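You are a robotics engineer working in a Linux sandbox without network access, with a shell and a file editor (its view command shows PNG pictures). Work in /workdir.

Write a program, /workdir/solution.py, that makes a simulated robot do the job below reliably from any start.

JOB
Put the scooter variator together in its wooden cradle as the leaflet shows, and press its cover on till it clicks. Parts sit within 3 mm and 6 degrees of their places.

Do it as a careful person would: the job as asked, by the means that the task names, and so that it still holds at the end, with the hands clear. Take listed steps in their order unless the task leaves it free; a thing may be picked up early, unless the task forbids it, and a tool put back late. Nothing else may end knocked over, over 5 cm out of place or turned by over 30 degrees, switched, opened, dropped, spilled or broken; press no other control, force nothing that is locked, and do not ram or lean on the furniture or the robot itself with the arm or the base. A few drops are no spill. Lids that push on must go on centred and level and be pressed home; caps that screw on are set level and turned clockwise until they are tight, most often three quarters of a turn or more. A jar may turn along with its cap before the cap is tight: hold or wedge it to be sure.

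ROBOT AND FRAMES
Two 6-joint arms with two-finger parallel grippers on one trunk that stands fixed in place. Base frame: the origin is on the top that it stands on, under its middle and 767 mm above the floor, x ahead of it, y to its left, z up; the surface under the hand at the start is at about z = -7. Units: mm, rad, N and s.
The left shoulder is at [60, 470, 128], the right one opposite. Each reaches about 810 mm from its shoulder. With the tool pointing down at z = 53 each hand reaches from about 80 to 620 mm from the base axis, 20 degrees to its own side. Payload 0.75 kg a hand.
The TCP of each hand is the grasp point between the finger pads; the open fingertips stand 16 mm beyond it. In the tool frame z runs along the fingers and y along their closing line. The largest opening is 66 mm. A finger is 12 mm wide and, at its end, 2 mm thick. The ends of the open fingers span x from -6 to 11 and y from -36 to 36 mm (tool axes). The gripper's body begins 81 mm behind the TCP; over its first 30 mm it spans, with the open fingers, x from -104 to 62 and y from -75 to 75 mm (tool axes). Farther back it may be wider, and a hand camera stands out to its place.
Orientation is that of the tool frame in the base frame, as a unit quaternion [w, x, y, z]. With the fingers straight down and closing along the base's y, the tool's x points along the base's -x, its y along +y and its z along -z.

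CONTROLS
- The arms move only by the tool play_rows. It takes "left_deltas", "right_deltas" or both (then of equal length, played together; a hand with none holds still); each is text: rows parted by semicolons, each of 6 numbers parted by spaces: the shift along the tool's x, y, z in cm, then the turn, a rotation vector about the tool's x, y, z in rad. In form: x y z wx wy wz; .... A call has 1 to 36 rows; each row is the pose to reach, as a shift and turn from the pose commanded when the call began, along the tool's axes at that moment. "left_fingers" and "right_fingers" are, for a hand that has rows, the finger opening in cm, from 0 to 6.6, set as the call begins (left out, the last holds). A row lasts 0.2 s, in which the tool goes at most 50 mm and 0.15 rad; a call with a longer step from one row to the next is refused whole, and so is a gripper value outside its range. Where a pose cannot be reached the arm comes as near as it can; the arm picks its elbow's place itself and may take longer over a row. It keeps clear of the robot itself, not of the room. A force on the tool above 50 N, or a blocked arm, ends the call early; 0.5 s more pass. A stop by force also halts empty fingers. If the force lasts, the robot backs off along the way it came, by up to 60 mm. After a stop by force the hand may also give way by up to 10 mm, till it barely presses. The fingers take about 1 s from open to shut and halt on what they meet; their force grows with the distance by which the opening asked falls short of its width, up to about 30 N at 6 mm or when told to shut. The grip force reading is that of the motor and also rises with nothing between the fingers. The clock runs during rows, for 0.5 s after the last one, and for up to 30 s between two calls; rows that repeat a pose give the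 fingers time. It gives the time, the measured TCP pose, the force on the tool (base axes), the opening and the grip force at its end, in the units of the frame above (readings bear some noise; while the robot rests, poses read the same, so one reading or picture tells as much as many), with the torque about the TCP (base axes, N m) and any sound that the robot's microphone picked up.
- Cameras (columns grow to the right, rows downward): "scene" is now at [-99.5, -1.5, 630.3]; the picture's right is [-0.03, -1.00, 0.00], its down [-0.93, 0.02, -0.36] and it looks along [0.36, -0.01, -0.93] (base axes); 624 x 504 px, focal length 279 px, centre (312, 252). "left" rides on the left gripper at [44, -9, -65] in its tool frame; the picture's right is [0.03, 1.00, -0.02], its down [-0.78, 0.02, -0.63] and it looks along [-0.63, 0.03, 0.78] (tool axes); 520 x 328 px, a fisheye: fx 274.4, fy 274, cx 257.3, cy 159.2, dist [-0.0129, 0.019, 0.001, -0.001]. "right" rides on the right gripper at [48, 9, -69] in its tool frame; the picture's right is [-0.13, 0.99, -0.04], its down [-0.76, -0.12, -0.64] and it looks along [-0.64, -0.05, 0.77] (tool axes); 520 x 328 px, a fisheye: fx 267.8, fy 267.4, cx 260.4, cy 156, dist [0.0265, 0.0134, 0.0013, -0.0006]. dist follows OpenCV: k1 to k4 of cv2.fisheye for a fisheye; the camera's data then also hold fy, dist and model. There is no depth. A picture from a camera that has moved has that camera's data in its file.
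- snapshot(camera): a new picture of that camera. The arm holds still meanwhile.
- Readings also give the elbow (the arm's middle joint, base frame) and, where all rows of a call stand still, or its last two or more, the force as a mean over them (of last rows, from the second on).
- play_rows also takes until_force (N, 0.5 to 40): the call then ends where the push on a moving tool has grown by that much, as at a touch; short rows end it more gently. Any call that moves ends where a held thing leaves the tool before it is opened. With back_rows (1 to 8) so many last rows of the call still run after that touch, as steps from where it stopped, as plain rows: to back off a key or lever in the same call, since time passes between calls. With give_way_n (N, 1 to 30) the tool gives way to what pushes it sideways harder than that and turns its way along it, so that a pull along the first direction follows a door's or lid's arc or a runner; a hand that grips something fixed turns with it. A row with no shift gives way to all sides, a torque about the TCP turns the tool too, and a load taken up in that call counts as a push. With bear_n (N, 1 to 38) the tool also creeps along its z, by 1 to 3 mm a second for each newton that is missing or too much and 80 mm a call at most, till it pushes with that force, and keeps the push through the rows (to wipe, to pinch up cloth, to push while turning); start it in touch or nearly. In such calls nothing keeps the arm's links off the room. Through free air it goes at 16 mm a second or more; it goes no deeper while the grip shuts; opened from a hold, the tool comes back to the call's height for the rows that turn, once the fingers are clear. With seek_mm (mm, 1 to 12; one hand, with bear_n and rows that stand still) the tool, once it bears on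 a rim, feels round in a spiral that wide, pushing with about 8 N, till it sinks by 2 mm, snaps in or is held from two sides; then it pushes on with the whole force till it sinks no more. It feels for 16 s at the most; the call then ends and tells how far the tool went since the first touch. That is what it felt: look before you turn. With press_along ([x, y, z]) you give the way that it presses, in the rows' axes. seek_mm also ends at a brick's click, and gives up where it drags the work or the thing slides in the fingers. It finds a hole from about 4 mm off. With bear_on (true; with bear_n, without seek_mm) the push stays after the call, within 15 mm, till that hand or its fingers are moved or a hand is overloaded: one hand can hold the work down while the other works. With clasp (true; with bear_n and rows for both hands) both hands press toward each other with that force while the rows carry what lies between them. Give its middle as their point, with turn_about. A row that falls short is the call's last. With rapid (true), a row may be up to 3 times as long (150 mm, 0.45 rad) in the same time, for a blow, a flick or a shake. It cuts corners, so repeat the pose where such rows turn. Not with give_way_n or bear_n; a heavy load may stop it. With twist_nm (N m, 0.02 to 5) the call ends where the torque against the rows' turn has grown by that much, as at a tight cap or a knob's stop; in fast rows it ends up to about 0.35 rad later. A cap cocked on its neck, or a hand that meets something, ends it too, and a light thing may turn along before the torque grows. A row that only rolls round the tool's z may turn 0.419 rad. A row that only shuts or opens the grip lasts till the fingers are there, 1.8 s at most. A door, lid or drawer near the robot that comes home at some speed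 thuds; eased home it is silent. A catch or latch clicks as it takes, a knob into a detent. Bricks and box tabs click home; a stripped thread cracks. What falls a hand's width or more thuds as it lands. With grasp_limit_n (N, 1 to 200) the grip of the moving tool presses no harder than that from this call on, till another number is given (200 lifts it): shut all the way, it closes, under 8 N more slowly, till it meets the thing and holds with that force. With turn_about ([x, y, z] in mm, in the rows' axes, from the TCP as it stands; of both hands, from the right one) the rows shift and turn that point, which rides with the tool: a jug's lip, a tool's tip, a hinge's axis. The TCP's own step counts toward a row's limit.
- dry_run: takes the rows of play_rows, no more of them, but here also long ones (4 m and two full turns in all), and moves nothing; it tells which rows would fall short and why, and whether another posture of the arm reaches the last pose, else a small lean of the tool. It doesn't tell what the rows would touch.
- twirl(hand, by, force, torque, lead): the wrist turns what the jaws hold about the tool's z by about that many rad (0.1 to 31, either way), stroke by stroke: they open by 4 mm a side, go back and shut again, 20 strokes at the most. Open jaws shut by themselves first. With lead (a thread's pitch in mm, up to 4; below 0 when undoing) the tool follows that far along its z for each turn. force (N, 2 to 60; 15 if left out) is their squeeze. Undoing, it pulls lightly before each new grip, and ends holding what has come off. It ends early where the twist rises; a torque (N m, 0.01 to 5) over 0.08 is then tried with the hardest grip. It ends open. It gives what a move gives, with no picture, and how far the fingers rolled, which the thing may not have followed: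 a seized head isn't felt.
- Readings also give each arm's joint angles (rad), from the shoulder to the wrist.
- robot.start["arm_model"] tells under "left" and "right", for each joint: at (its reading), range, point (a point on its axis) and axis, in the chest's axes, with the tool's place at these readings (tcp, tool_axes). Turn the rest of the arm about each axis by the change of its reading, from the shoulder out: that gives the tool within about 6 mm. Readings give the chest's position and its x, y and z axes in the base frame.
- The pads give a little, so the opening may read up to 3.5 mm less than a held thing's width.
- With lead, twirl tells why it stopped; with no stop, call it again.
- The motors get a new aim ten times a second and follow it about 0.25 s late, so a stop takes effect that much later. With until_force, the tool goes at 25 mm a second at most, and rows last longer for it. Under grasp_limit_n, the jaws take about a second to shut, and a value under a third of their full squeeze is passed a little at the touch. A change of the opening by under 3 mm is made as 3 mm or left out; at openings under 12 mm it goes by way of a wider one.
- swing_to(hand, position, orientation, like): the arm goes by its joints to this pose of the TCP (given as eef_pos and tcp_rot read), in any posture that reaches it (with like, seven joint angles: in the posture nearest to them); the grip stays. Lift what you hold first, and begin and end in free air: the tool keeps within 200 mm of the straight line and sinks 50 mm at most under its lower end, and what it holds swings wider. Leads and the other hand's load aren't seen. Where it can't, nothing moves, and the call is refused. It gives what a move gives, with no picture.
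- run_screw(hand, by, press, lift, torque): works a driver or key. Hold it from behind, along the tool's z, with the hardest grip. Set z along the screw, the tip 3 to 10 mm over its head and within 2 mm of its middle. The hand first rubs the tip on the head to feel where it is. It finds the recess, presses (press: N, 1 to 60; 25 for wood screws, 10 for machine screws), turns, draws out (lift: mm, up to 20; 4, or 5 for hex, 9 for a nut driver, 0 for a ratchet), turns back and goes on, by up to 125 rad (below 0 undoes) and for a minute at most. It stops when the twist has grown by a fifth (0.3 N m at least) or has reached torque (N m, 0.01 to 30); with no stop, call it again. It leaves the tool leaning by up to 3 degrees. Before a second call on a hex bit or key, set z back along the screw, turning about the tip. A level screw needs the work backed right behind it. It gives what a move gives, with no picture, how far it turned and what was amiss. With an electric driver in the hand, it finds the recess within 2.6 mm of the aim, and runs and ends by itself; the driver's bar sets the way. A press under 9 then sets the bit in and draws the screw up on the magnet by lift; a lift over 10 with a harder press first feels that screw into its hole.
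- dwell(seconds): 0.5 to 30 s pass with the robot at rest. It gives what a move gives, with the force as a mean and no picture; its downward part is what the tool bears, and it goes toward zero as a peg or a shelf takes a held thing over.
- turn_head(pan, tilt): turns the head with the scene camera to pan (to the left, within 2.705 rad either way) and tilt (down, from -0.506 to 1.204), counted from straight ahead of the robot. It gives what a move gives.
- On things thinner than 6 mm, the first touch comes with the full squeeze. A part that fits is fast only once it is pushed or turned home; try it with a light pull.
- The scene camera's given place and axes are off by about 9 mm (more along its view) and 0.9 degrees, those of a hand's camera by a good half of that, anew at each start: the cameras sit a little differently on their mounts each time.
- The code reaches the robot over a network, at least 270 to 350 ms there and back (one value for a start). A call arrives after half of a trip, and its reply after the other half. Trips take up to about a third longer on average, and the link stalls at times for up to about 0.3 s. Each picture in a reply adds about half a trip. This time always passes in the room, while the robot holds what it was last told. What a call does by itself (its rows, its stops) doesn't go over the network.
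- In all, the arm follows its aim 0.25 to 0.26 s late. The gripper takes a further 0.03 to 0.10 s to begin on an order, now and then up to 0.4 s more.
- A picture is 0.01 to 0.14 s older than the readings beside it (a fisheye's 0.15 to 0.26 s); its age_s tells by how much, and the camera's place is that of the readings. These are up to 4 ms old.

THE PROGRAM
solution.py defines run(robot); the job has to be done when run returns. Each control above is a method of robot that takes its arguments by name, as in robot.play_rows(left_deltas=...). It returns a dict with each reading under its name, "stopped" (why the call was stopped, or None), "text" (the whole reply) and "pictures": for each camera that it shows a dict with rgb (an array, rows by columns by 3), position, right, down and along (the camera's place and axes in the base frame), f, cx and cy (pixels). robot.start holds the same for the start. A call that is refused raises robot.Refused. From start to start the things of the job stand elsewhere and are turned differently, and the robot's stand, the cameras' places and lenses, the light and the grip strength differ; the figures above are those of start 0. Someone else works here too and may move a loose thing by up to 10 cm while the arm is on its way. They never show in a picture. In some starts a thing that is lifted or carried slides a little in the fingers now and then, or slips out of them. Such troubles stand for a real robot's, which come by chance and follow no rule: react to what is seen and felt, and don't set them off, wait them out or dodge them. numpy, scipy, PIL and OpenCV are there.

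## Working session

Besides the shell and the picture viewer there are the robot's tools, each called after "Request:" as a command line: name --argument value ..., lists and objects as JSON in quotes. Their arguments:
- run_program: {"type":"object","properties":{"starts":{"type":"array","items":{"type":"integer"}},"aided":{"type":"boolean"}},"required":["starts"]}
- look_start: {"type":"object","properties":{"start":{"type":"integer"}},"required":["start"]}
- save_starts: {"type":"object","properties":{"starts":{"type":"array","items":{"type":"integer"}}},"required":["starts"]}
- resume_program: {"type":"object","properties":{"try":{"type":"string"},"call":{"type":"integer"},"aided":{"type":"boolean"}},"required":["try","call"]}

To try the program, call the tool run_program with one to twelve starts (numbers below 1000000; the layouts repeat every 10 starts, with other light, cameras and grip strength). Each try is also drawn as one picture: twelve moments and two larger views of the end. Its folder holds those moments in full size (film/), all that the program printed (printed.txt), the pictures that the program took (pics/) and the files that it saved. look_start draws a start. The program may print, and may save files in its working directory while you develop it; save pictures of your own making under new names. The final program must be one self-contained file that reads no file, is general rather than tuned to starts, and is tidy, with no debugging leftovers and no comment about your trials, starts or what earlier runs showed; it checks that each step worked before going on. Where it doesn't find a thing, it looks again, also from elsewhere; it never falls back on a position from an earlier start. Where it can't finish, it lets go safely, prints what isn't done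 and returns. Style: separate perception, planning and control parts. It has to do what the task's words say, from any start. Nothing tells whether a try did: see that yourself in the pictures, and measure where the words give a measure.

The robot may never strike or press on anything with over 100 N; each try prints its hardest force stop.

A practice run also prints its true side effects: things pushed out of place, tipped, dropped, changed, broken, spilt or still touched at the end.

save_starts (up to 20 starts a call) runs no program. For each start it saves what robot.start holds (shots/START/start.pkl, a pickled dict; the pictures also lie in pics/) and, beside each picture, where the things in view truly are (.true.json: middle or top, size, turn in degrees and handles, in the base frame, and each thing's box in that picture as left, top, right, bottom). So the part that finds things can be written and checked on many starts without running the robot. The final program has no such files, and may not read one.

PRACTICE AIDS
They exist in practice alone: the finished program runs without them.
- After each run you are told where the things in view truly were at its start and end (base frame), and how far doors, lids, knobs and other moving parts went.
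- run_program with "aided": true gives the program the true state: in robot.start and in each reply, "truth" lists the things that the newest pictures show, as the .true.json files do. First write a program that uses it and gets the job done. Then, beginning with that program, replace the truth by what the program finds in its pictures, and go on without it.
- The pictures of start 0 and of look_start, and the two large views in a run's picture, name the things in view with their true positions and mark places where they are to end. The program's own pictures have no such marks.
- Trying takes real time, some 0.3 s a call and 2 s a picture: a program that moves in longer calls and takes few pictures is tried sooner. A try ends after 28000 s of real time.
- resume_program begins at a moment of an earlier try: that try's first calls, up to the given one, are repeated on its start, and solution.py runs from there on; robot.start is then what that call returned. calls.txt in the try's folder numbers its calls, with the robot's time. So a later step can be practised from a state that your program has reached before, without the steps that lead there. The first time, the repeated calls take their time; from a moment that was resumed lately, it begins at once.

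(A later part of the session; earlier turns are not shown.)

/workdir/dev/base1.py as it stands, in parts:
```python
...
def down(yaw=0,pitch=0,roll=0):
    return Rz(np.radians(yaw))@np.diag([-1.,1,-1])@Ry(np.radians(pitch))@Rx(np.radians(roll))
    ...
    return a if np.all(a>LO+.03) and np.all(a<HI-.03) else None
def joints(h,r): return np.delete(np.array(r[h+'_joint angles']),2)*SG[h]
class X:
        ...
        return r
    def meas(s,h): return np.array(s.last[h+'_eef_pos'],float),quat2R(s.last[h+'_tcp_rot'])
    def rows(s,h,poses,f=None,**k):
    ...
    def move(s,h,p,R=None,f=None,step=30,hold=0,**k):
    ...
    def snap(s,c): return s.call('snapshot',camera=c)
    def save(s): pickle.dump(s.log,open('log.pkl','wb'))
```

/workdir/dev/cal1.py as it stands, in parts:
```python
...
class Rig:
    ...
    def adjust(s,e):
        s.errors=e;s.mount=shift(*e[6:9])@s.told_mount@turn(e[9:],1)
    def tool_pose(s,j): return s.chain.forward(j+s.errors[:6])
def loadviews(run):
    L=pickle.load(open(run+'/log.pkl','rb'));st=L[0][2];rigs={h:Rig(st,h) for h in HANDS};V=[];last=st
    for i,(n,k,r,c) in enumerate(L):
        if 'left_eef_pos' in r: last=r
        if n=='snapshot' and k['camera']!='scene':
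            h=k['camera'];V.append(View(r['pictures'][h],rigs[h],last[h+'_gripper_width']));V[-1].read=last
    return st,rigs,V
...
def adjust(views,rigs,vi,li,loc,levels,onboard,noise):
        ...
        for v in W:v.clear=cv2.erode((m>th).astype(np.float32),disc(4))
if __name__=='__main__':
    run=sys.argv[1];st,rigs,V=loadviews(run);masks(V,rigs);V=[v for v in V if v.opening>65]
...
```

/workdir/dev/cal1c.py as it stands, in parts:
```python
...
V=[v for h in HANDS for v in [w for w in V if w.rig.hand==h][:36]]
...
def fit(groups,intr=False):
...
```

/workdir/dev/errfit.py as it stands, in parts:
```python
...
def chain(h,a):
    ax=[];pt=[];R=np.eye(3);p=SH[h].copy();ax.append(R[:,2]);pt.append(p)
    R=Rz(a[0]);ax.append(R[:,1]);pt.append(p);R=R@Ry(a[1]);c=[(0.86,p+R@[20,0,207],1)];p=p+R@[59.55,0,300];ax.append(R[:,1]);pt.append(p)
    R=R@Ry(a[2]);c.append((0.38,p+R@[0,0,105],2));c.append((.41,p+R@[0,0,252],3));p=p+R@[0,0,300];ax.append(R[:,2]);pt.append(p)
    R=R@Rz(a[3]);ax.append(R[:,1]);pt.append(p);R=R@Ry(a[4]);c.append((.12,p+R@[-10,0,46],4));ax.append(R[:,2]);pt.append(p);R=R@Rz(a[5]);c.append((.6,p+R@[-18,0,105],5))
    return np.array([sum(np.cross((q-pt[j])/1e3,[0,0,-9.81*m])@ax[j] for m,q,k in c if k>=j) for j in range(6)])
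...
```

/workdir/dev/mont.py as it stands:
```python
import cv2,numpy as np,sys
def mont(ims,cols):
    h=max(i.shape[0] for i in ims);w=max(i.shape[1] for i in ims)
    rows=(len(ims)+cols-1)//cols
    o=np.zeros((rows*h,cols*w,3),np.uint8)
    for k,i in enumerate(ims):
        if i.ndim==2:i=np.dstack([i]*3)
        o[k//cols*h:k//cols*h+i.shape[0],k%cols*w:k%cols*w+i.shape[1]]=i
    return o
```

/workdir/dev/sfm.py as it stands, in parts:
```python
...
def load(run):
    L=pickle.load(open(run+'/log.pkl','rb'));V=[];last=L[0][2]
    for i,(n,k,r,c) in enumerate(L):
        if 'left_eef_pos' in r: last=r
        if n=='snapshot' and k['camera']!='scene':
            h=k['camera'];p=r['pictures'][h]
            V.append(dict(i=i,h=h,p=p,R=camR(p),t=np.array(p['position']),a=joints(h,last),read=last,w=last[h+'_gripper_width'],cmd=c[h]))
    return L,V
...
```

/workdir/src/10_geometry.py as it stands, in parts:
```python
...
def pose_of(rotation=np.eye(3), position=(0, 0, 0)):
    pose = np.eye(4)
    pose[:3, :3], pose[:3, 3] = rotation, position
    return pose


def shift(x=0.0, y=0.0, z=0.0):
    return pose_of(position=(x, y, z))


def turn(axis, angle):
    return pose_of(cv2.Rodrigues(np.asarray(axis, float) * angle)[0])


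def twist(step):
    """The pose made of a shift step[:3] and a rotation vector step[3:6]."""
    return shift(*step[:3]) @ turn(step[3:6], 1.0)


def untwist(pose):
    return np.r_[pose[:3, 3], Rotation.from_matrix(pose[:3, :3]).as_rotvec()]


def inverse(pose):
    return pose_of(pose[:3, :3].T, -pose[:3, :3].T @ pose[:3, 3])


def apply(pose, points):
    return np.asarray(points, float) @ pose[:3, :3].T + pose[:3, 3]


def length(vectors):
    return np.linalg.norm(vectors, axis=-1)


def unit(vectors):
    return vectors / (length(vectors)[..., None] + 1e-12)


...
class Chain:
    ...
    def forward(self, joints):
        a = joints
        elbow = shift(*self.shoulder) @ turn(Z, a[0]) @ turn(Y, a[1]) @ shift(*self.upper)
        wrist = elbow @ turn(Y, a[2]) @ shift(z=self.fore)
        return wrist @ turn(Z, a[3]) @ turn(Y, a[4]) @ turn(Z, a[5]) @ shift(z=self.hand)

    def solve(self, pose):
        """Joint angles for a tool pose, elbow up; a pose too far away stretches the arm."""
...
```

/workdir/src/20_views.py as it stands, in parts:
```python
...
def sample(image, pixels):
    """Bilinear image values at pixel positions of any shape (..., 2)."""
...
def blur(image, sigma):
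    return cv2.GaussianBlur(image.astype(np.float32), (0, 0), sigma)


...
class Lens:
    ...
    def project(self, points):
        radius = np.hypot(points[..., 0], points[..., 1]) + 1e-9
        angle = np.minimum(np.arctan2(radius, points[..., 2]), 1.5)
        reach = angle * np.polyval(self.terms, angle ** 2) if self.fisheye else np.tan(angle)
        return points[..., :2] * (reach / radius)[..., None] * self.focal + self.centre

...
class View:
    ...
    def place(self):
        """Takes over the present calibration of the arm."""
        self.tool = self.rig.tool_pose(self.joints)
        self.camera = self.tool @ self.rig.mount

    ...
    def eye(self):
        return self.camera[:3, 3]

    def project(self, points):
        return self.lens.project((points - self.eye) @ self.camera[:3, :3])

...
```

```bash
cd /workdir && export OMP_NUM_THREADS=1 OPENBLAS_NUM_THREADS=1; cat > dev/t.py <<'E'
import sys;sys.path.insert(0,'dev')
from cal1c import *
A=[];
for v in V:
    h=v.rig.hand;c=v.rig.chain;q=np.array(v.read[h+'_joint angles'])[c.used]*c.signs
    Tc=c.forward(v.joints);Tj=c.forward(q);Te=pose_of(Rotation.from_quat(v.read[h+'_tcp_rot'],scalar_first=True).as_matrix(),v.read[h+'_eef_pos'])
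    v.Tc=Tc;v.dj=untwist(inverse(Tc)@Tj);v.de=untwist(inverse(Tc)@Te)
U=np.r_[1,1,1,1e3,1e3,1e3]
for W in (V[:36],V[36:]):
    dj=np.array([v.dj for v in W])*U;de=np.array([v.de for v in W])*U
    print('j-c',dj.mean(0),dj.std(0));print('e-c',de.mean(0),de.std(0));print('j-e',(dj-de).mean(0),(dj-de).std(0))
for wj,we in [((1,1),(0,0)),((0,0),(1,1)),((0,0),(.5,.5)),((.1,.33),(.45,.33)),((.2,.6),(.4,.2)),((.2,.6),(.8,.4))]:
    for v in V: v.joints=v.rig.chain.solve(v.Tc@twist(v.dj*np.repeat(wj,3)+v.de*np.repeat(we,3)))
    print(wj,we,end=' ');fit([])
E
python3 dev/t.py runs/005_start4 >/tmp/a & python3 dev/t.py runs/005_start0; wait; cat /tmp/a
```

```text
j-c [-0.3  -0.03 -0.1  -0.5   0.94  1.44] [0.27 0.26 0.4  1.1  0.85 1.15]
e-c [-0.33 -0.01 -0.1  -0.7   0.17  0.7 ] [0.14 0.17 0.27 1.21 1.15 0.92]
j-e [ 0.03 -0.02  0.01  0.2   0.77  0.73] [0.24 0.23 0.33 1.12 1.08 1.07]
j-c [ 0.06 -0.03  0.26  0.05  1.74 -0.3 ] [0.36 0.36 0.29 0.8  1.06 0.91]
e-c [ 0.04 -0.01  0.14 -0.08  0.88  0.34] [0.23 0.2  0.19 0.98 1.07 0.91]
j-e [ 0.02 -0.02  0.12  0.13  0.86 -0.64] [0.31 0.29 0.28 1.06 1.4  1.1 ]
(1, 1) (0, 0) [] 0.347 -7.25
(0, 0) (1, 1) [] 0.207 -7.44
(0, 0) (0.5, 0.5) [] 0.156 -7.37
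(0.1, 0.33) (0.45, 0.33) [] 0.154 -7.36
(0.2, 0.6) (0.4, 0.2) [] 0.178 -7.38
(0.2, 0.6) (0.8, 0.4) [] 0.2 -7.4
j-c [-0.14 -0.13  0.01 -0.36  0.28  1.08] [0.28 0.28 0.3  0.76 1.07 1.09]
e-c [-0.24 -0.15  0.06 -0.29 -0.65  0.33] [0.13 0.18 0.19 0.95 1.01 0.87]
j-e [ 0.1   0.02 -0.05 -0.07  0.93  0.75] [0.26 0.22 0.29 1.17 1.1  1.1 ]
j-c [ 0.37 -0.06 -0.16 -0.45  0.56 -0.51] [0.32 0.34 0.38 0.93 1.18 1.02]
e-c [ 0.2  -0.08 -0.11 -0.2  -0.32  0.46] [0.24 0.24 0.2  0.89 1.28 0.79]
j-e [ 0.17  0.02 -0.05 -0.25  0.88 -0.97] [0.27 0.29 0.3  0.9  1.39 1.01]
(1, 1) (0, 0) [] 0.405 -8.38
(0, 0) (1, 1) [] 0.291 -7.96
(0, 0) (0.5, 0.5) [] 0.214 -7.74
(0.1, 0.33) (0.45, 0.33) [] 0.227 -7.84
(0.2, 0.6) (0.4, 0.2) [] 0.253 -7.86
(0.2, 0.6) (0.8, 0.4) [] 0.286 -7.94
```

```bash
cd /workdir && export OMP_NUM_THREADS=1 OPENBLAS_NUM_THREADS=1; cat > dev/t.py <<'E'
import sys;sys.path.insert(0,'dev')
from cal1 import *
from mont import mont
run='runs/005_start0';st,rigs,V=loadviews(run);E0,levels,_=pickle.load(open(run+'/cal2.pkl','rb'))
for h in HANDS:rigs[h].adjust(E0[h])
for v in V:v.place()
W=[v for v in V if v.rig.hand=='right'][-7:];ims=[]
for v in (W[0],W[2],W[4],W[5]):
    print(v.opening,v.rig.mount[:3,3])
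    im=cv2.resize((255*(v.rgb[...,::-1]/255.)**.55).astype(np.uint8),None,fx=1.8,fy=1.8,interpolation=cv2.INTER_CUBIC)
    for sg in(-1,1):
        for x,z in[(-6,16),(6,16),(0,0)]:
            u=(v.project(apply(v.tool,[x,sg*v.opening/2,z]))+.5)*1.8-.5;cv2.circle(im,tuple(np.round(u).astype(int)),2,(0,0,255),-1)
    ims.append(im)
cv2.imwrite('view/m0.png',mont(ims,2))
E
python3 dev/t.py
cat dev/base1.py - > solution.py <<'E'
def run(robot):
    x=X(robot)
    try:
        x.move('left',[280,400,200],down()); x.move('right',[280,-400,200],down())
        def look(h,target,dist,yaw,pitch,roll=0):
            R=down(yaw,pitch,roll); cam=np.array([48,0,-67.]); al=np.array([-0.5,0.0,0.866])
            return x.move(h,np.array(target)-R@(cam+al*dist),R,hold=1)
        c=np.array([230,-20,130.])
        x.move('right',c,down(0))
        look('left',c+[0,0,10],190,-90,-55)
        for yaw,f in ((0,66),(45,66),(90,66),(90,14),(90,0),(135,40),(180,40),(225,40),(-45,40),(-90,40),(-90,14)):
            x.move('right',c,down(yaw),f=f,hold=5); x.snap('left')
        look('left',c+[0,0,70],290,-90,-55)
        for yaw,f in ((0,66),(90,66),(180,66)):
            x.move('right',c,down(yaw),f=f,hold=2); x.snap('left')
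        x.move('left',[280,400,200],down())
        for tgt in ([251,-104,20],[334,-180,22]):
            for dist,yaw,pitch in [(135,50,28),(130,50,0),(130,110,0),(130,170,0),(130,-10,0),(130,-70,0),(150,20,-30),(150,70,-30)]:
                if look('right',tgt,dist,yaw,pitch): x.snap('right')
    finally: x.save()
E
```

```text
65.9 [ 47.8    8.45 -66.18]
35.0 [ 47.8    8.45 -66.18]
14.0 [ 47.8    8.45 -66.18]
0.0 [ 47.8    8.45 -66.18]
```

View /workdir/view/m0.png

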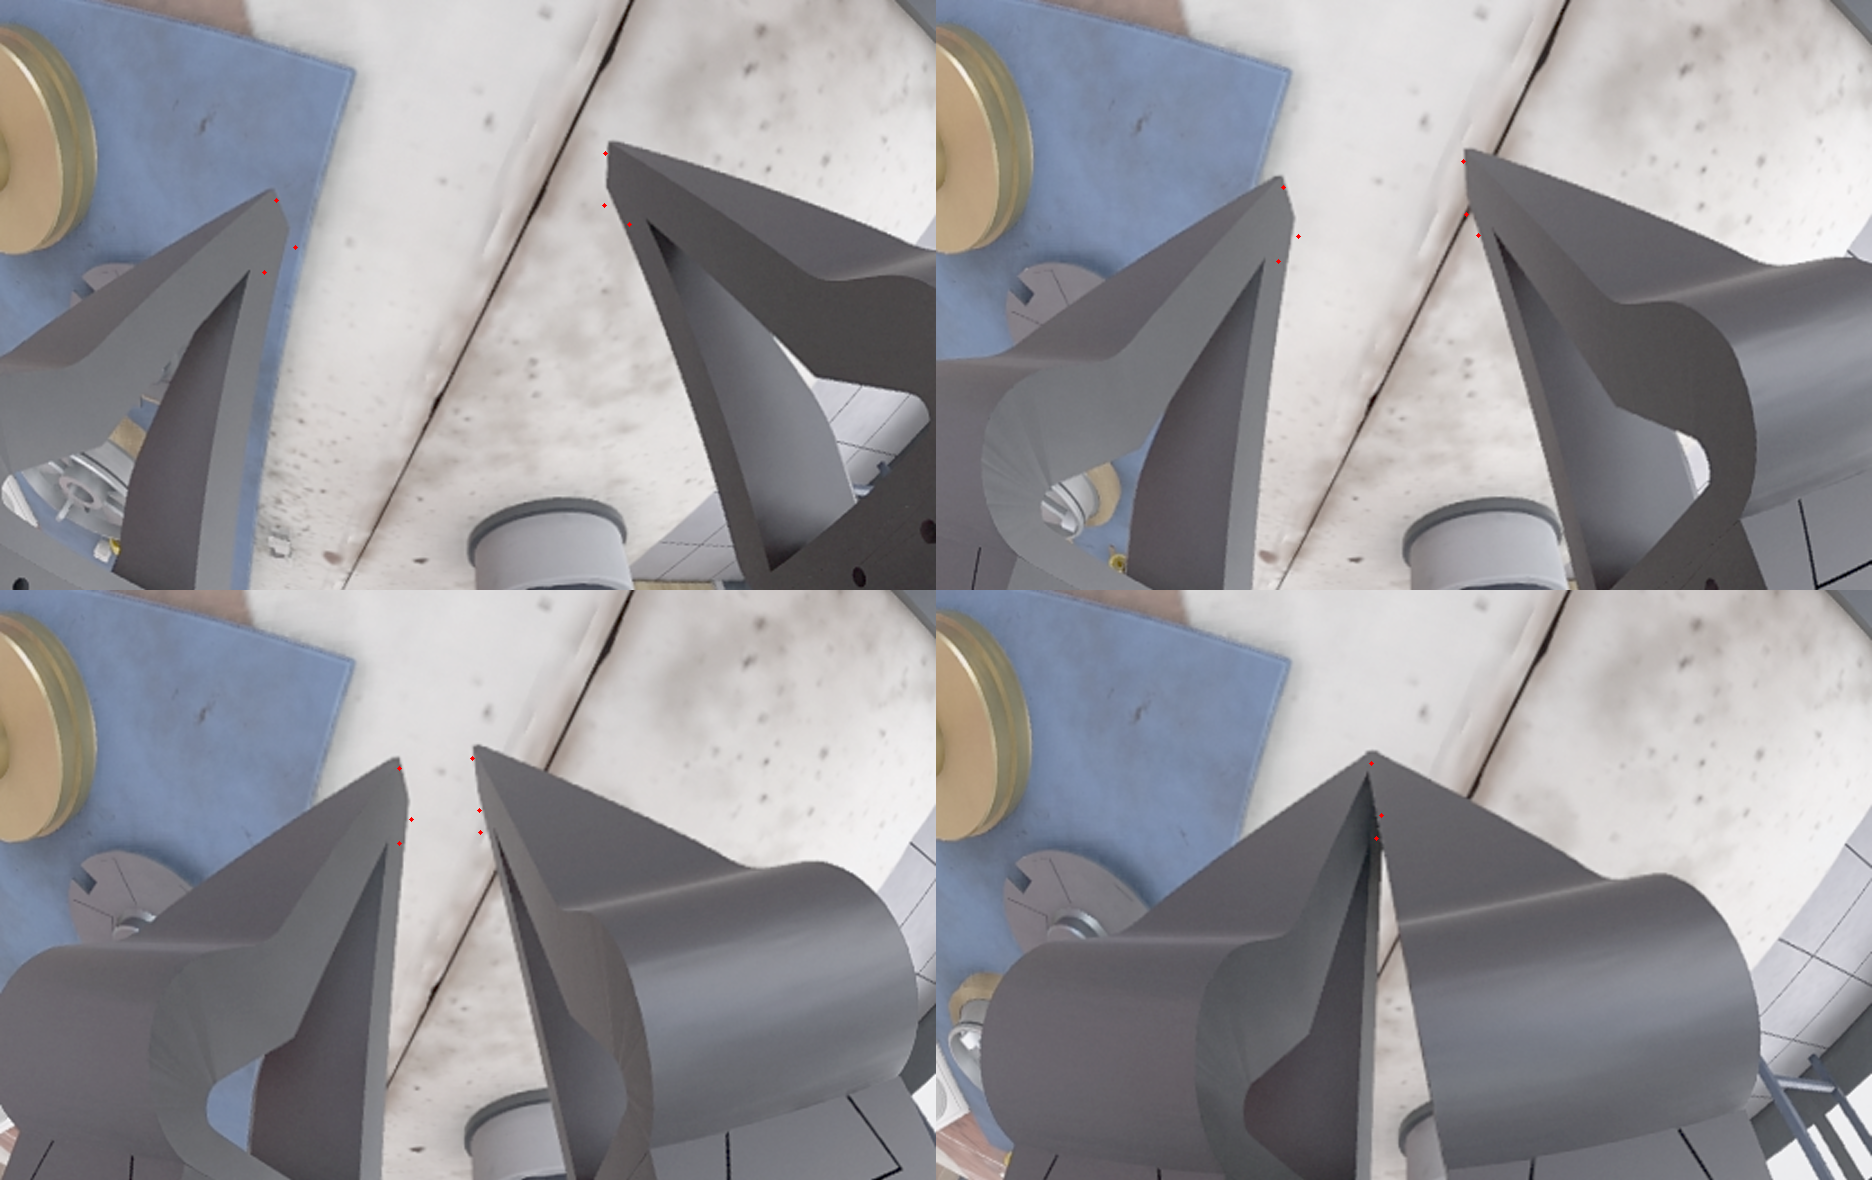

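Request:
run_program --starts '[0]' --aided true

```text
start 0: the program ran to its end; ended at 130 s after 67 calls; force stops 0; side effects: none; picture: runs/006_start0/film.png
truly, at the start (base frame, mm): yellow roller middle [248.0, 234.0, 13.0], turned 179.0 degrees; yellow roller middle [248.0, 169.0, 13.0], turned 179.0 degrees; yellow roller middle [247.0, 139.0, 13.0], turned 179.0 degrees; yellow roller middle [288.0, 228.0, 13.0], turned 176.0 degrees; yellow roller middle [377.0, 274.0, 13.0], turned 153.0 degrees; yellow roller middle [304.0, 138.0, 13.0], turned -1.0 degrees; ramp plate middle [251.0, -104.0, 20.0], turned 58.0 degrees; slide piece middle [175.0, 60.0, 0.0], turned -87.0 degrees; slide piece middle [329.0, 175.0, 11.0], turned -12.0 degrees; slide piece middle [172.0, 89.0, -1.0], turned 28.0 degrees; variator cover middle [334.0, -180.0, 19.0], turned -83.0 degrees; variator pulley middle [302.0, 24.0, 25.0], turned -91.0 degrees; variator leaflet middle [523.0, 10.0, 131.0], turned -91.0 degrees; blue parts board middle [302.0, 24.0, 5.0], turned -91.0 degrees; rag middle [268.0, -411.0, 11.0], its own corners [[264.0, -400.0, 3.0], [294.0, -427.0, -7.0], [428.0, -399.0, -6.0], [206.0, -329.0, -1.0]], 45% lying open
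truly, at the end (base frame, mm): yellow roller middle [248.0, 234.0, 13.0], turned 179.0 degrees; yellow roller middle [248.0, 169.0, 13.0], turned 179.0 degrees; yellow roller middle [247.0, 139.0, 13.0], turned 179.0 degrees; yellow roller middle [288.0, 228.0, 13.0], turned 176.0 degrees; yellow roller middle [377.0, 274.0, 13.0], turned 153.0 degrees; yellow roller middle [304.0, 138.0, 13.0], turned -1.0 degrees; ramp plate middle [251.0, -104.0, 20.0], turned 58.0 degrees; slide piece middle [175.0, 60.0, 0.0], turned -87.0 degrees; slide piece middle [329.0, 175.0, 11.0], turned -12.0 degrees; slide piece middle [172.0, 89.0, -1.0], turned 28.0 degrees; variator cover middle [334.0, -180.0, 19.0], turned -83.0 degrees; rag middle [268.0, -411.0, 11.0], its own corners [[264.0, -400.0, 3.0], [294.0, -427.0, -7.0], [428.0, -399.0, -6.0], [206.0, -329.0, -1.0]], 45% lying open; variator pulley middle [302.0, 24.0, 25.0], turned -91.0 degrees; blue parts board middle [302.0, 24.0, 5.0], turned -91.0 degrees; variator leaflet middle [523.0, 10.0, 131.0], turned -91.0 degrees; drive plate middle [723.0, -301.0, 12.0], turned -111.0 degrees
```

```bash
cd /workdir && export OMP_NUM_THREADS=1 OPENBLAS_NUM_THREADS=1; cat >> dev/mont.py <<'E'
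def rect(v,origin,e1,e2,r1,r2,s,step=10,gamma=.7,img=None):
    a=np.arange(r1[0],r1[1],1/s);b=np.arange(r2[0],r2[1],1/s)
    if img is None:
        P=origin+a[None,:,None]*e1+b[:,None,None]*e2
        img=cv2.remap((255*(v.rgb[...,::-1]/255.)**gamma).astype(np.uint8),v.project(P).astype('f'),None,cv2.INTER_CUBIC)
    o=img.copy()
    for x in range(int(np.ceil(r1[0]/step))*step,int(r1[1]),step):
        c=int(round((x-r1[0])*s));cv2.line(o,(c,0),(c,len(b)),(0,255,0),1);cv2.putText(img,str(x),(c+2,12),0,.4,(0,0,255));cv2.putText(o,str(x),(c+2,12),0,.4,(0,0,255))
    for y in range(int(np.ceil(r2[0]/step))*step,int(r2[1]),step):
        c=int(round((y-r2[0])*s));cv2.line(o,(0,c),(len(a),c),(0,255,0),1);cv2.putText(img,str(y),(2,c-2),0,.4,(0,0,255));cv2.putText(o,str(y),(2,c-2),0,.4,(0,0,255))
    return cv2.addWeighted(img,.75,o,.25,0)
E
cat > dev/t.py <<'E'
import sys;sys.path.insert(0,'dev')
from cal1 import *
from mont import *
st,rigs,V=loadviews('runs/006_start0');E0,levels,_=pickle.load(open('runs/005_start0/cal2.pkl','rb'))
for h in HANDS:rigs[h].adjust(E0[h])
for v in V:v.place()
g=rigs['right']
def tool(v): return g.tool_pose(g.chain.solve(pose_of(Rotation.from_quat(v.read['right_tcp_rot'],scalar_first=True).as_matrix(),v.read['right_eef_pos'])))
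ims=[]
for k,o,ax,r1,r2,s,step in[(0,(0,33,0),0,(-40,75),(-85,25),5.2,10),(3,(0,0,0),1,(-57,58),(-85,25),5.2,10),(10,(9,0,0),1,(-57,58),(-85,25),5.2,10),(11,(0,0,0),0,(-130,100),(-200,25),2.6,20),(12,(-20,0,0),1,(-115,115),(-200,25),2.6,20),(6,(0,-20,0),0,(-20,30),(-25,22),12,5)]:
    v=V[k];T=tool(v);print(apply(inverse(T),v.eye));ims.append(rect(v,apply(T,o),T[:3,ax],T[:3,2],r1,r2,s,step,.55))
cv2.imwrite('view/m0.png',mont(ims,3))
E
python3 dev/t.py
```

```text
[ 11.67 193.36 -30.19]
[-193.22   12.63  -30.41]
[191.46 -11.6  -30.5 ]
[ 14.84 286.72 -97.17]
[-287.     14.62  -98.7 ]
[ -13.98 -192.48  -31.31]
```

View /workdir/view/m0.png

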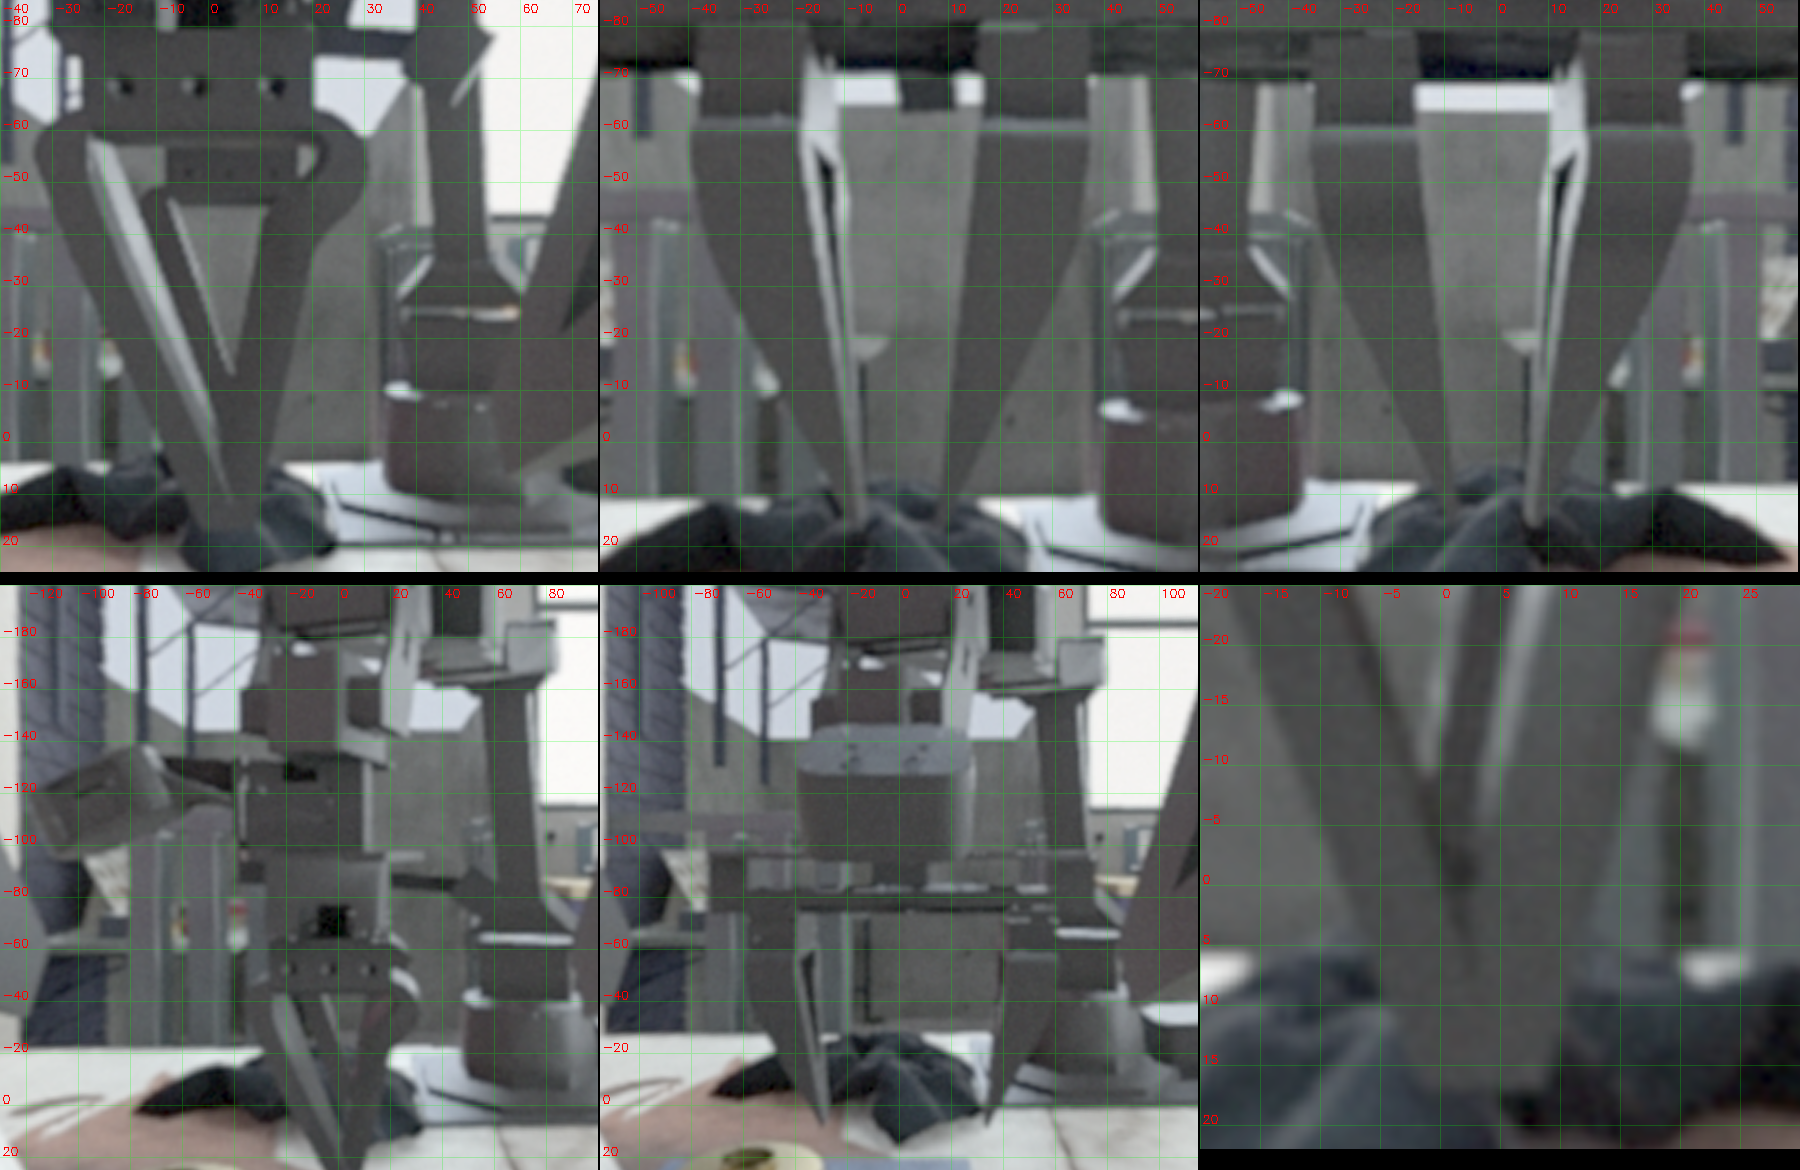

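```bash
cd /workdir && export OMP_NUM_THREADS=1 OPENBLAS_NUM_THREADS=1
cat >> src/20_views.py <<'E'
    @cached_property
    def gradients(self):
        """Colour change per pixel, rightward and downward, evened out between light and dark."""
        image = blur(np.sqrt(self.rgb + np.float32(16)) * 24, 0.7)
        return tuple(cv2.Scharr(image, -1, *order, scale=1 / 32) for order in ((1, 0), (0, 1)))

    @cached_property
    def grain(self):
        """The size of the gradient where the picture shows nothing but noise."""
        right, down = self.gradients
        return 1.0 + float(np.percentile(np.hypot(length(right), length(down))[:120], 25))

    @cached_property
    def edge_field(self):
        return edge_field(*self.gradients, 2.5 * self.grain)

    def edge_strength(self, pixels, normals):
        right, down = (sample(gradient, pixels) for gradient in self.gradients)
        return length(right * normals[..., :1] + down * normals[..., 1:])


def edge_field(right, down, floor):
    """Edge directions as vectors of twice the angle; of length 1 where contrast is well over floor."""
    xx, yy, xy = (right * right).sum(-1), (down * down).sum(-1), (right * down).sum(-1)
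    return np.dstack([xx - yy, 2 * xy]) / (xx + yy + floor ** 2)[..., None]


E
cat > dev/prof.py <<'E'
import sys;sys.path.insert(0,'dev')
from cal1 import *
from mont import *
from scipy.optimize import minimize
def get(run,cal):
    st,rigs,V=loadviews(run);E0,levels,_=pickle.load(open(cal+'/cal2.pkl','rb'))
    for h in HANDS:rigs[h].adjust(E0[h])
    for v in V:v.place()
    return st,rigs,V,levels
def S(v,c,r,z,n=90):
    a=np.linspace(0,2*np.pi,n,endpoint=False);e=np.c_[np.cos(a),np.sin(a),0*a];t=np.cross(Z,e)
    P=c+np.asarray(r)[...,None,None]*e+np.asarray(z)[...,None,None]*Z;u=v.project(P);d=unit(v.project(P+t*.1)-u);nn=d[...,::-1]*[1,-1]
    return np.tanh(v.edge_strength(u,nn)/40).mean(-1)
if __name__=='__main__':
    st,rigs,V,lv=get('runs/005_start0','runs/005_start0');_,_,V6,_=get('runs/006_start0','runs/005_start0');print(lv,len(V6))
    ims=[]
    for W,c,r0 in((V[57:70],(302,24,37),9.5),(V6[14:22],(251,-104,25),12),(V6[22:],(334,-180,33),18)):
        best=max(((sum(S(v,np.array([c[0]+dx,c[1]+dy,0]),np.arange(r0-3,r0+3,.5)[:,None],np.arange(c[2]-5,c[2]+5,.5)[None],30) for v in W).max(),dx,dy) for dx in np.arange(-2,2.1,.5) for dy in np.arange(-2,2.1,.5)))
        cc=np.array([c[0]+best[1],c[1]+best[2],0]);rr,zz=np.arange(r0-3,r0+3,.2),np.arange(c[2]-5,c[2]+5,.2)
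        s=sum(S(v,cc,rr[:,None],zz[None]) for v in W);i,j=np.unravel_index(s.argmax(),s.shape)
        x=minimize(lambda x:-sum(S(v,np.r_[x[:2],0],x[2],x[3]) for v in W),[*cc[:2],rr[i],zz[j]],method='Nelder-Mead',options=dict(initial_simplex=np.r_[[[0]*4],np.eye(4)*.3]+[*cc[:2],rr[i],zz[j]])).x;print(x)
        rr,zz=np.arange(0,66,.2),np.arange(0,46,.2)
        s=np.array([np.mean([S(v,np.r_[x[:2],0],rr,z,60) for v in W],0) for z in zz])
        pk=(s==ndimage.maximum_filter(s,9))&(s>np.percentile(s,93));print([(round(rr[j],1).item(),round(zz[i],1).item(),round(s[i,j].item(),2)) for i,j in zip(*np.nonzero(pk))])
        im=cv2.resize(np.clip((s-s.min())/(s.max()-s.min())*300,0,255).astype(np.uint8),None,fx=2,fy=2)
        ims.append(rect(None,0,0,0,(0,66),(0,46),10,5,img=np.dstack([im]*3)))
    cv2.imwrite('view/m0.png',mont(ims,3))
E
python3 dev/prof.py
```

```text
[-7.58  6.4 ] 30
[300.15  24.84   9.8   33.87]
[(0.0, 0.0, 0.38), (4.2, 7.4, 0.37), (0.0, 14.6, 0.6), (61.0, 16.6, 0.34), (51.2, 17.0, 0.43), (3.0, 19.2, 0.47), (16.2, 23.0, 0.34), (0.0, 23.4, 0.33), (5.4, 23.8, 0.38), (0.0, 25.8, 0.32), (44.4, 26.4, 0.45), (13.4, 27.6, 0.39), (52.4, 28.0, 0.34), (46.8, 29.6, 0.37), (47.4, 33.4, 0.55), (9.8, 33.8, 0.9), (15.8, 33.8, 0.65), (45.2, 36.0, 0.6), (47.6, 36.0, 0.61), (12.0, 39.8, 0.37), (3.0, 45.2, 0.33)]
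[ 249.03 -103.39   13.1    22.8 ]
[(0.0, 0.0, 0.3), (3.4, 1.8, 0.26), (6.8, 1.8, 0.31), (5.2, 5.2, 0.38), (6.2, 7.4, 0.35), (2.2, 9.6, 0.25), (14.6, 10.2, 0.25), (6.6, 12.2, 0.33), (0.0, 13.0, 0.44), (44.4, 14.4, 0.33), (12.6, 14.6, 0.35), (16.2, 14.8, 0.28), (10.6, 16.0, 0.34), (2.4, 16.4, 0.28), (0.0, 21.2, 0.23), (13.0, 22.8, 0.41), (6.2, 24.2, 0.78), (0.0, 27.4, 0.24), (3.8, 28.6, 0.3), (0.0, 33.4, 0.41)]
[ 332.39 -178.64   16.76   31.1 ]
[(2.4, 0.0, 0.2), (50.0, 3.4, 0.21), (49.2, 11.8, 0.37), (11.8, 16.2, 0.21), (10.4, 16.4, 0.22), (49.4, 17.0, 0.35), (17.2, 20.0, 0.49), (46.6, 20.4, 0.6), (0.0, 21.8, 0.23), (13.2, 22.6, 0.27), (14.4, 24.8, 0.34), (12.0, 27.8, 0.23), (16.8, 31.0, 0.85), (2.0, 41.0, 0.23), (8.4, 42.0, 0.21), (0.0, 43.4, 0.27), (23.0, 45.0, 0.21)]
```

View /workdir/view/m0.png

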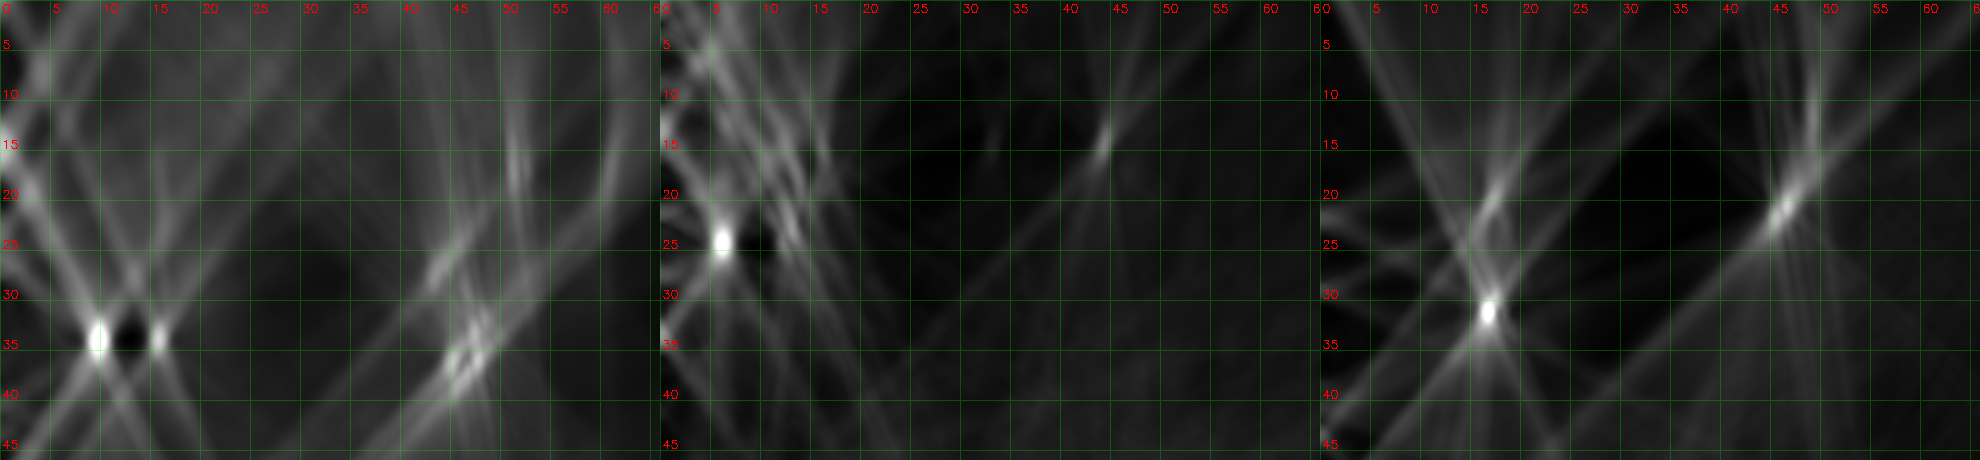

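```bash
cd /workdir && export OMP_NUM_THREADS=1 OPENBLAS_NUM_THREADS=1; cat > dev/t.py <<'E'
import sys;sys.path.insert(0,'dev')
from prof import *
st,rigs,V,lv=get('runs/005_start0','runs/005_start0');_,_,V6,_=get('runs/006_start0','runs/005_start0');_,_,V4,_=get('runs/004_start0','runs/005_start0')
ims=[]
C=shift(300.15,24.84,33.85)
def best(W,T,ax,n):
    return sorted(W,key=lambda v:-abs(unit(v.eye-T[:3,3])@T[:3,ax]))[:n]
for k,a in((67,-61),(68,59),(68,-61)):
    T=C@turn(Z,a*DEG);v=V[k];sg=np.sign(apply(inverse(T),v.eye)[1])
    ims.append(rect(v,apply(T,(0,1.5*sg,0)),T[:3,0],-Z,(28,53),(-15,10),16,5))
for k,a,x in((68,179,44),(67,59,37)):
    T=C@turn(Z,a*DEG);ims.append(rect(V[k],apply(T,(x,0,0)),T[:3,1],-Z,(-12.5,12.5),(-15,10),16,5))
T=shift(249.03,-103.39,15)@turn(Z,58*DEG)
ims.append(rect(V6[14],T[:3,3],T[:3,0],T[:3,1],(-50,50),(-50,50),4,10))
T=T@turn(Z,30*DEG)
ims.append(rect(V6[14],T[:3,3],T[:3,0],T[:3,1],(25,50),(-12.5,12.5),16,5))
for v,c,r in((V6[20],(249.03,-103.39,0),0),(V6[20],(249.03,-103.39,0),44),(V6[28],(332.39,-178.64,0),0)):
    e=unit((v.eye-c)*[1,1,0]);ims.append(rect(v,c+e*r,np.cross(Z,e),-Z,(-2,55),(-45,10),7,5))
T=shift(327.2,175.8,17.6)@turn(Z,-12*DEG);L=[v for v in V4 if v.rig.hand=='left']
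ims.append(rect(L[5],T[:3,3],T[:3,0],T[:3,1],(-12.5,12.5),(-12.5,12.5),16,5))
ims.append(rect(L[4],apply(T,(6,0,0)),T[:3,1],-Z,(-12.5,12.5),(-5,20),16,5))
ims.append(rect(L[3],apply(T,(0,7,0)),T[:3,0],-Z,(-12.5,12.5),(-5,20),16,5))
ims.append(rect(L[8],np.array([173,61,6]),X,Y,(-12.5,12.5),(-12.5,12.5),16,5,1.5))
ims.append(rect(L[8],np.array([170,90,4]),turn(Z,28*DEG)[:3,0],turn(Z,28*DEG)[:3,1],(-12.5,12.5),(-12.5,12.5),16,5,1.5))
cv2.imwrite('view/m0.png',mont(ims,5))
E
python3 dev/t.py
```

```text
Traceback (most recent call last):
  File "/workdir/dev/t.py", line 3, in <module>
    st,rigs,V,lv=get('runs/005_start0','runs/005_start0');_,_,V6,_=get('runs/006_start0','runs/005_start0');_,_,V4,_=get('runs/004_start0','runs/005_start0')
                                                                                                                     ~~~^^^^^^^^^^^^^^^^^^^^^^^^^^^^^^^^^^^^^
  File "/workdir/dev/prof.py", line 6, in get
    st,rigs,V=loadviews(run);E0,levels,_=pickle.load(open(cal+'/cal2.pkl','rb'))
              ~~~~~~~~~^^^^^
  File "/workdir/dev/cal1.py", line 12, in loadviews
    for i,(n,k,r,c) in enumerate(L):
          ^^^^^^^^^
ValueError: not enough values to unpack (expected 4, got 3)
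```

View /workdir/view/m0.png

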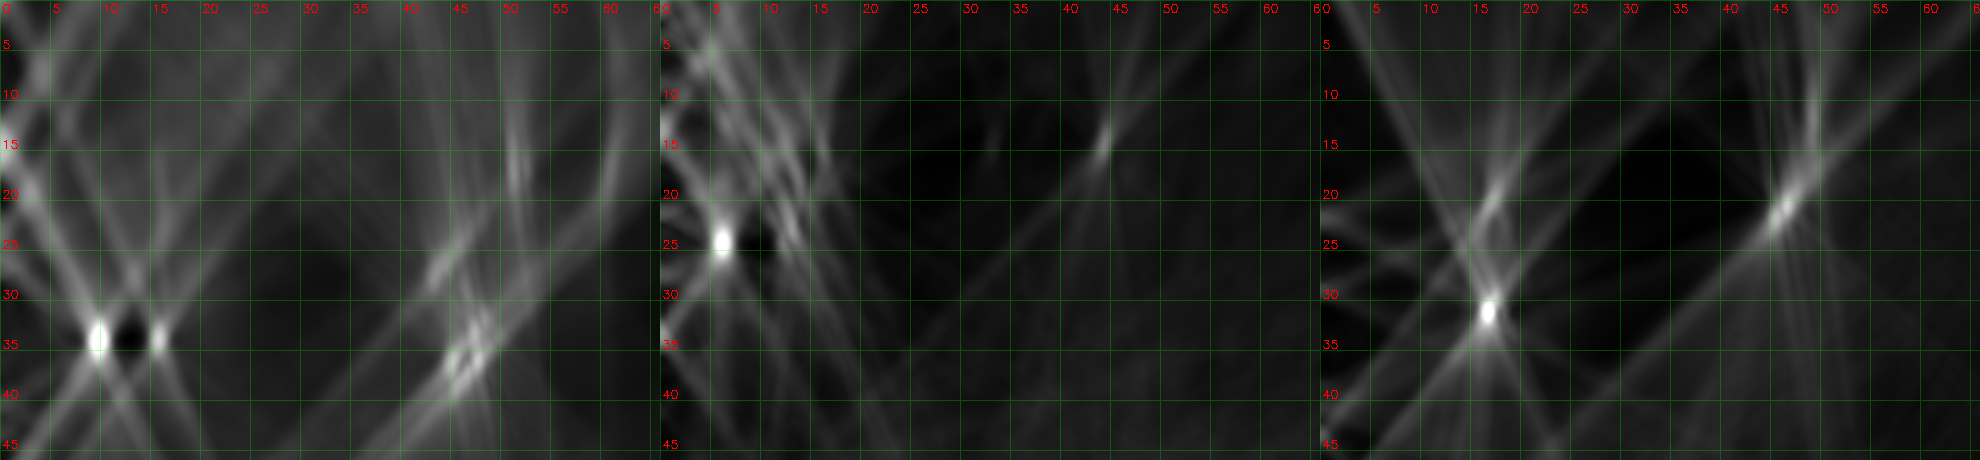

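```bash
cd /workdir && sed -i 's/for i,(n,k,r,c) in enumerate(L)/for i,(n,k,r,*c) in enumerate(L)/' dev/cal1.py && rm view/m0.png && python3 dev/t.py
```

```text
(no output)
```

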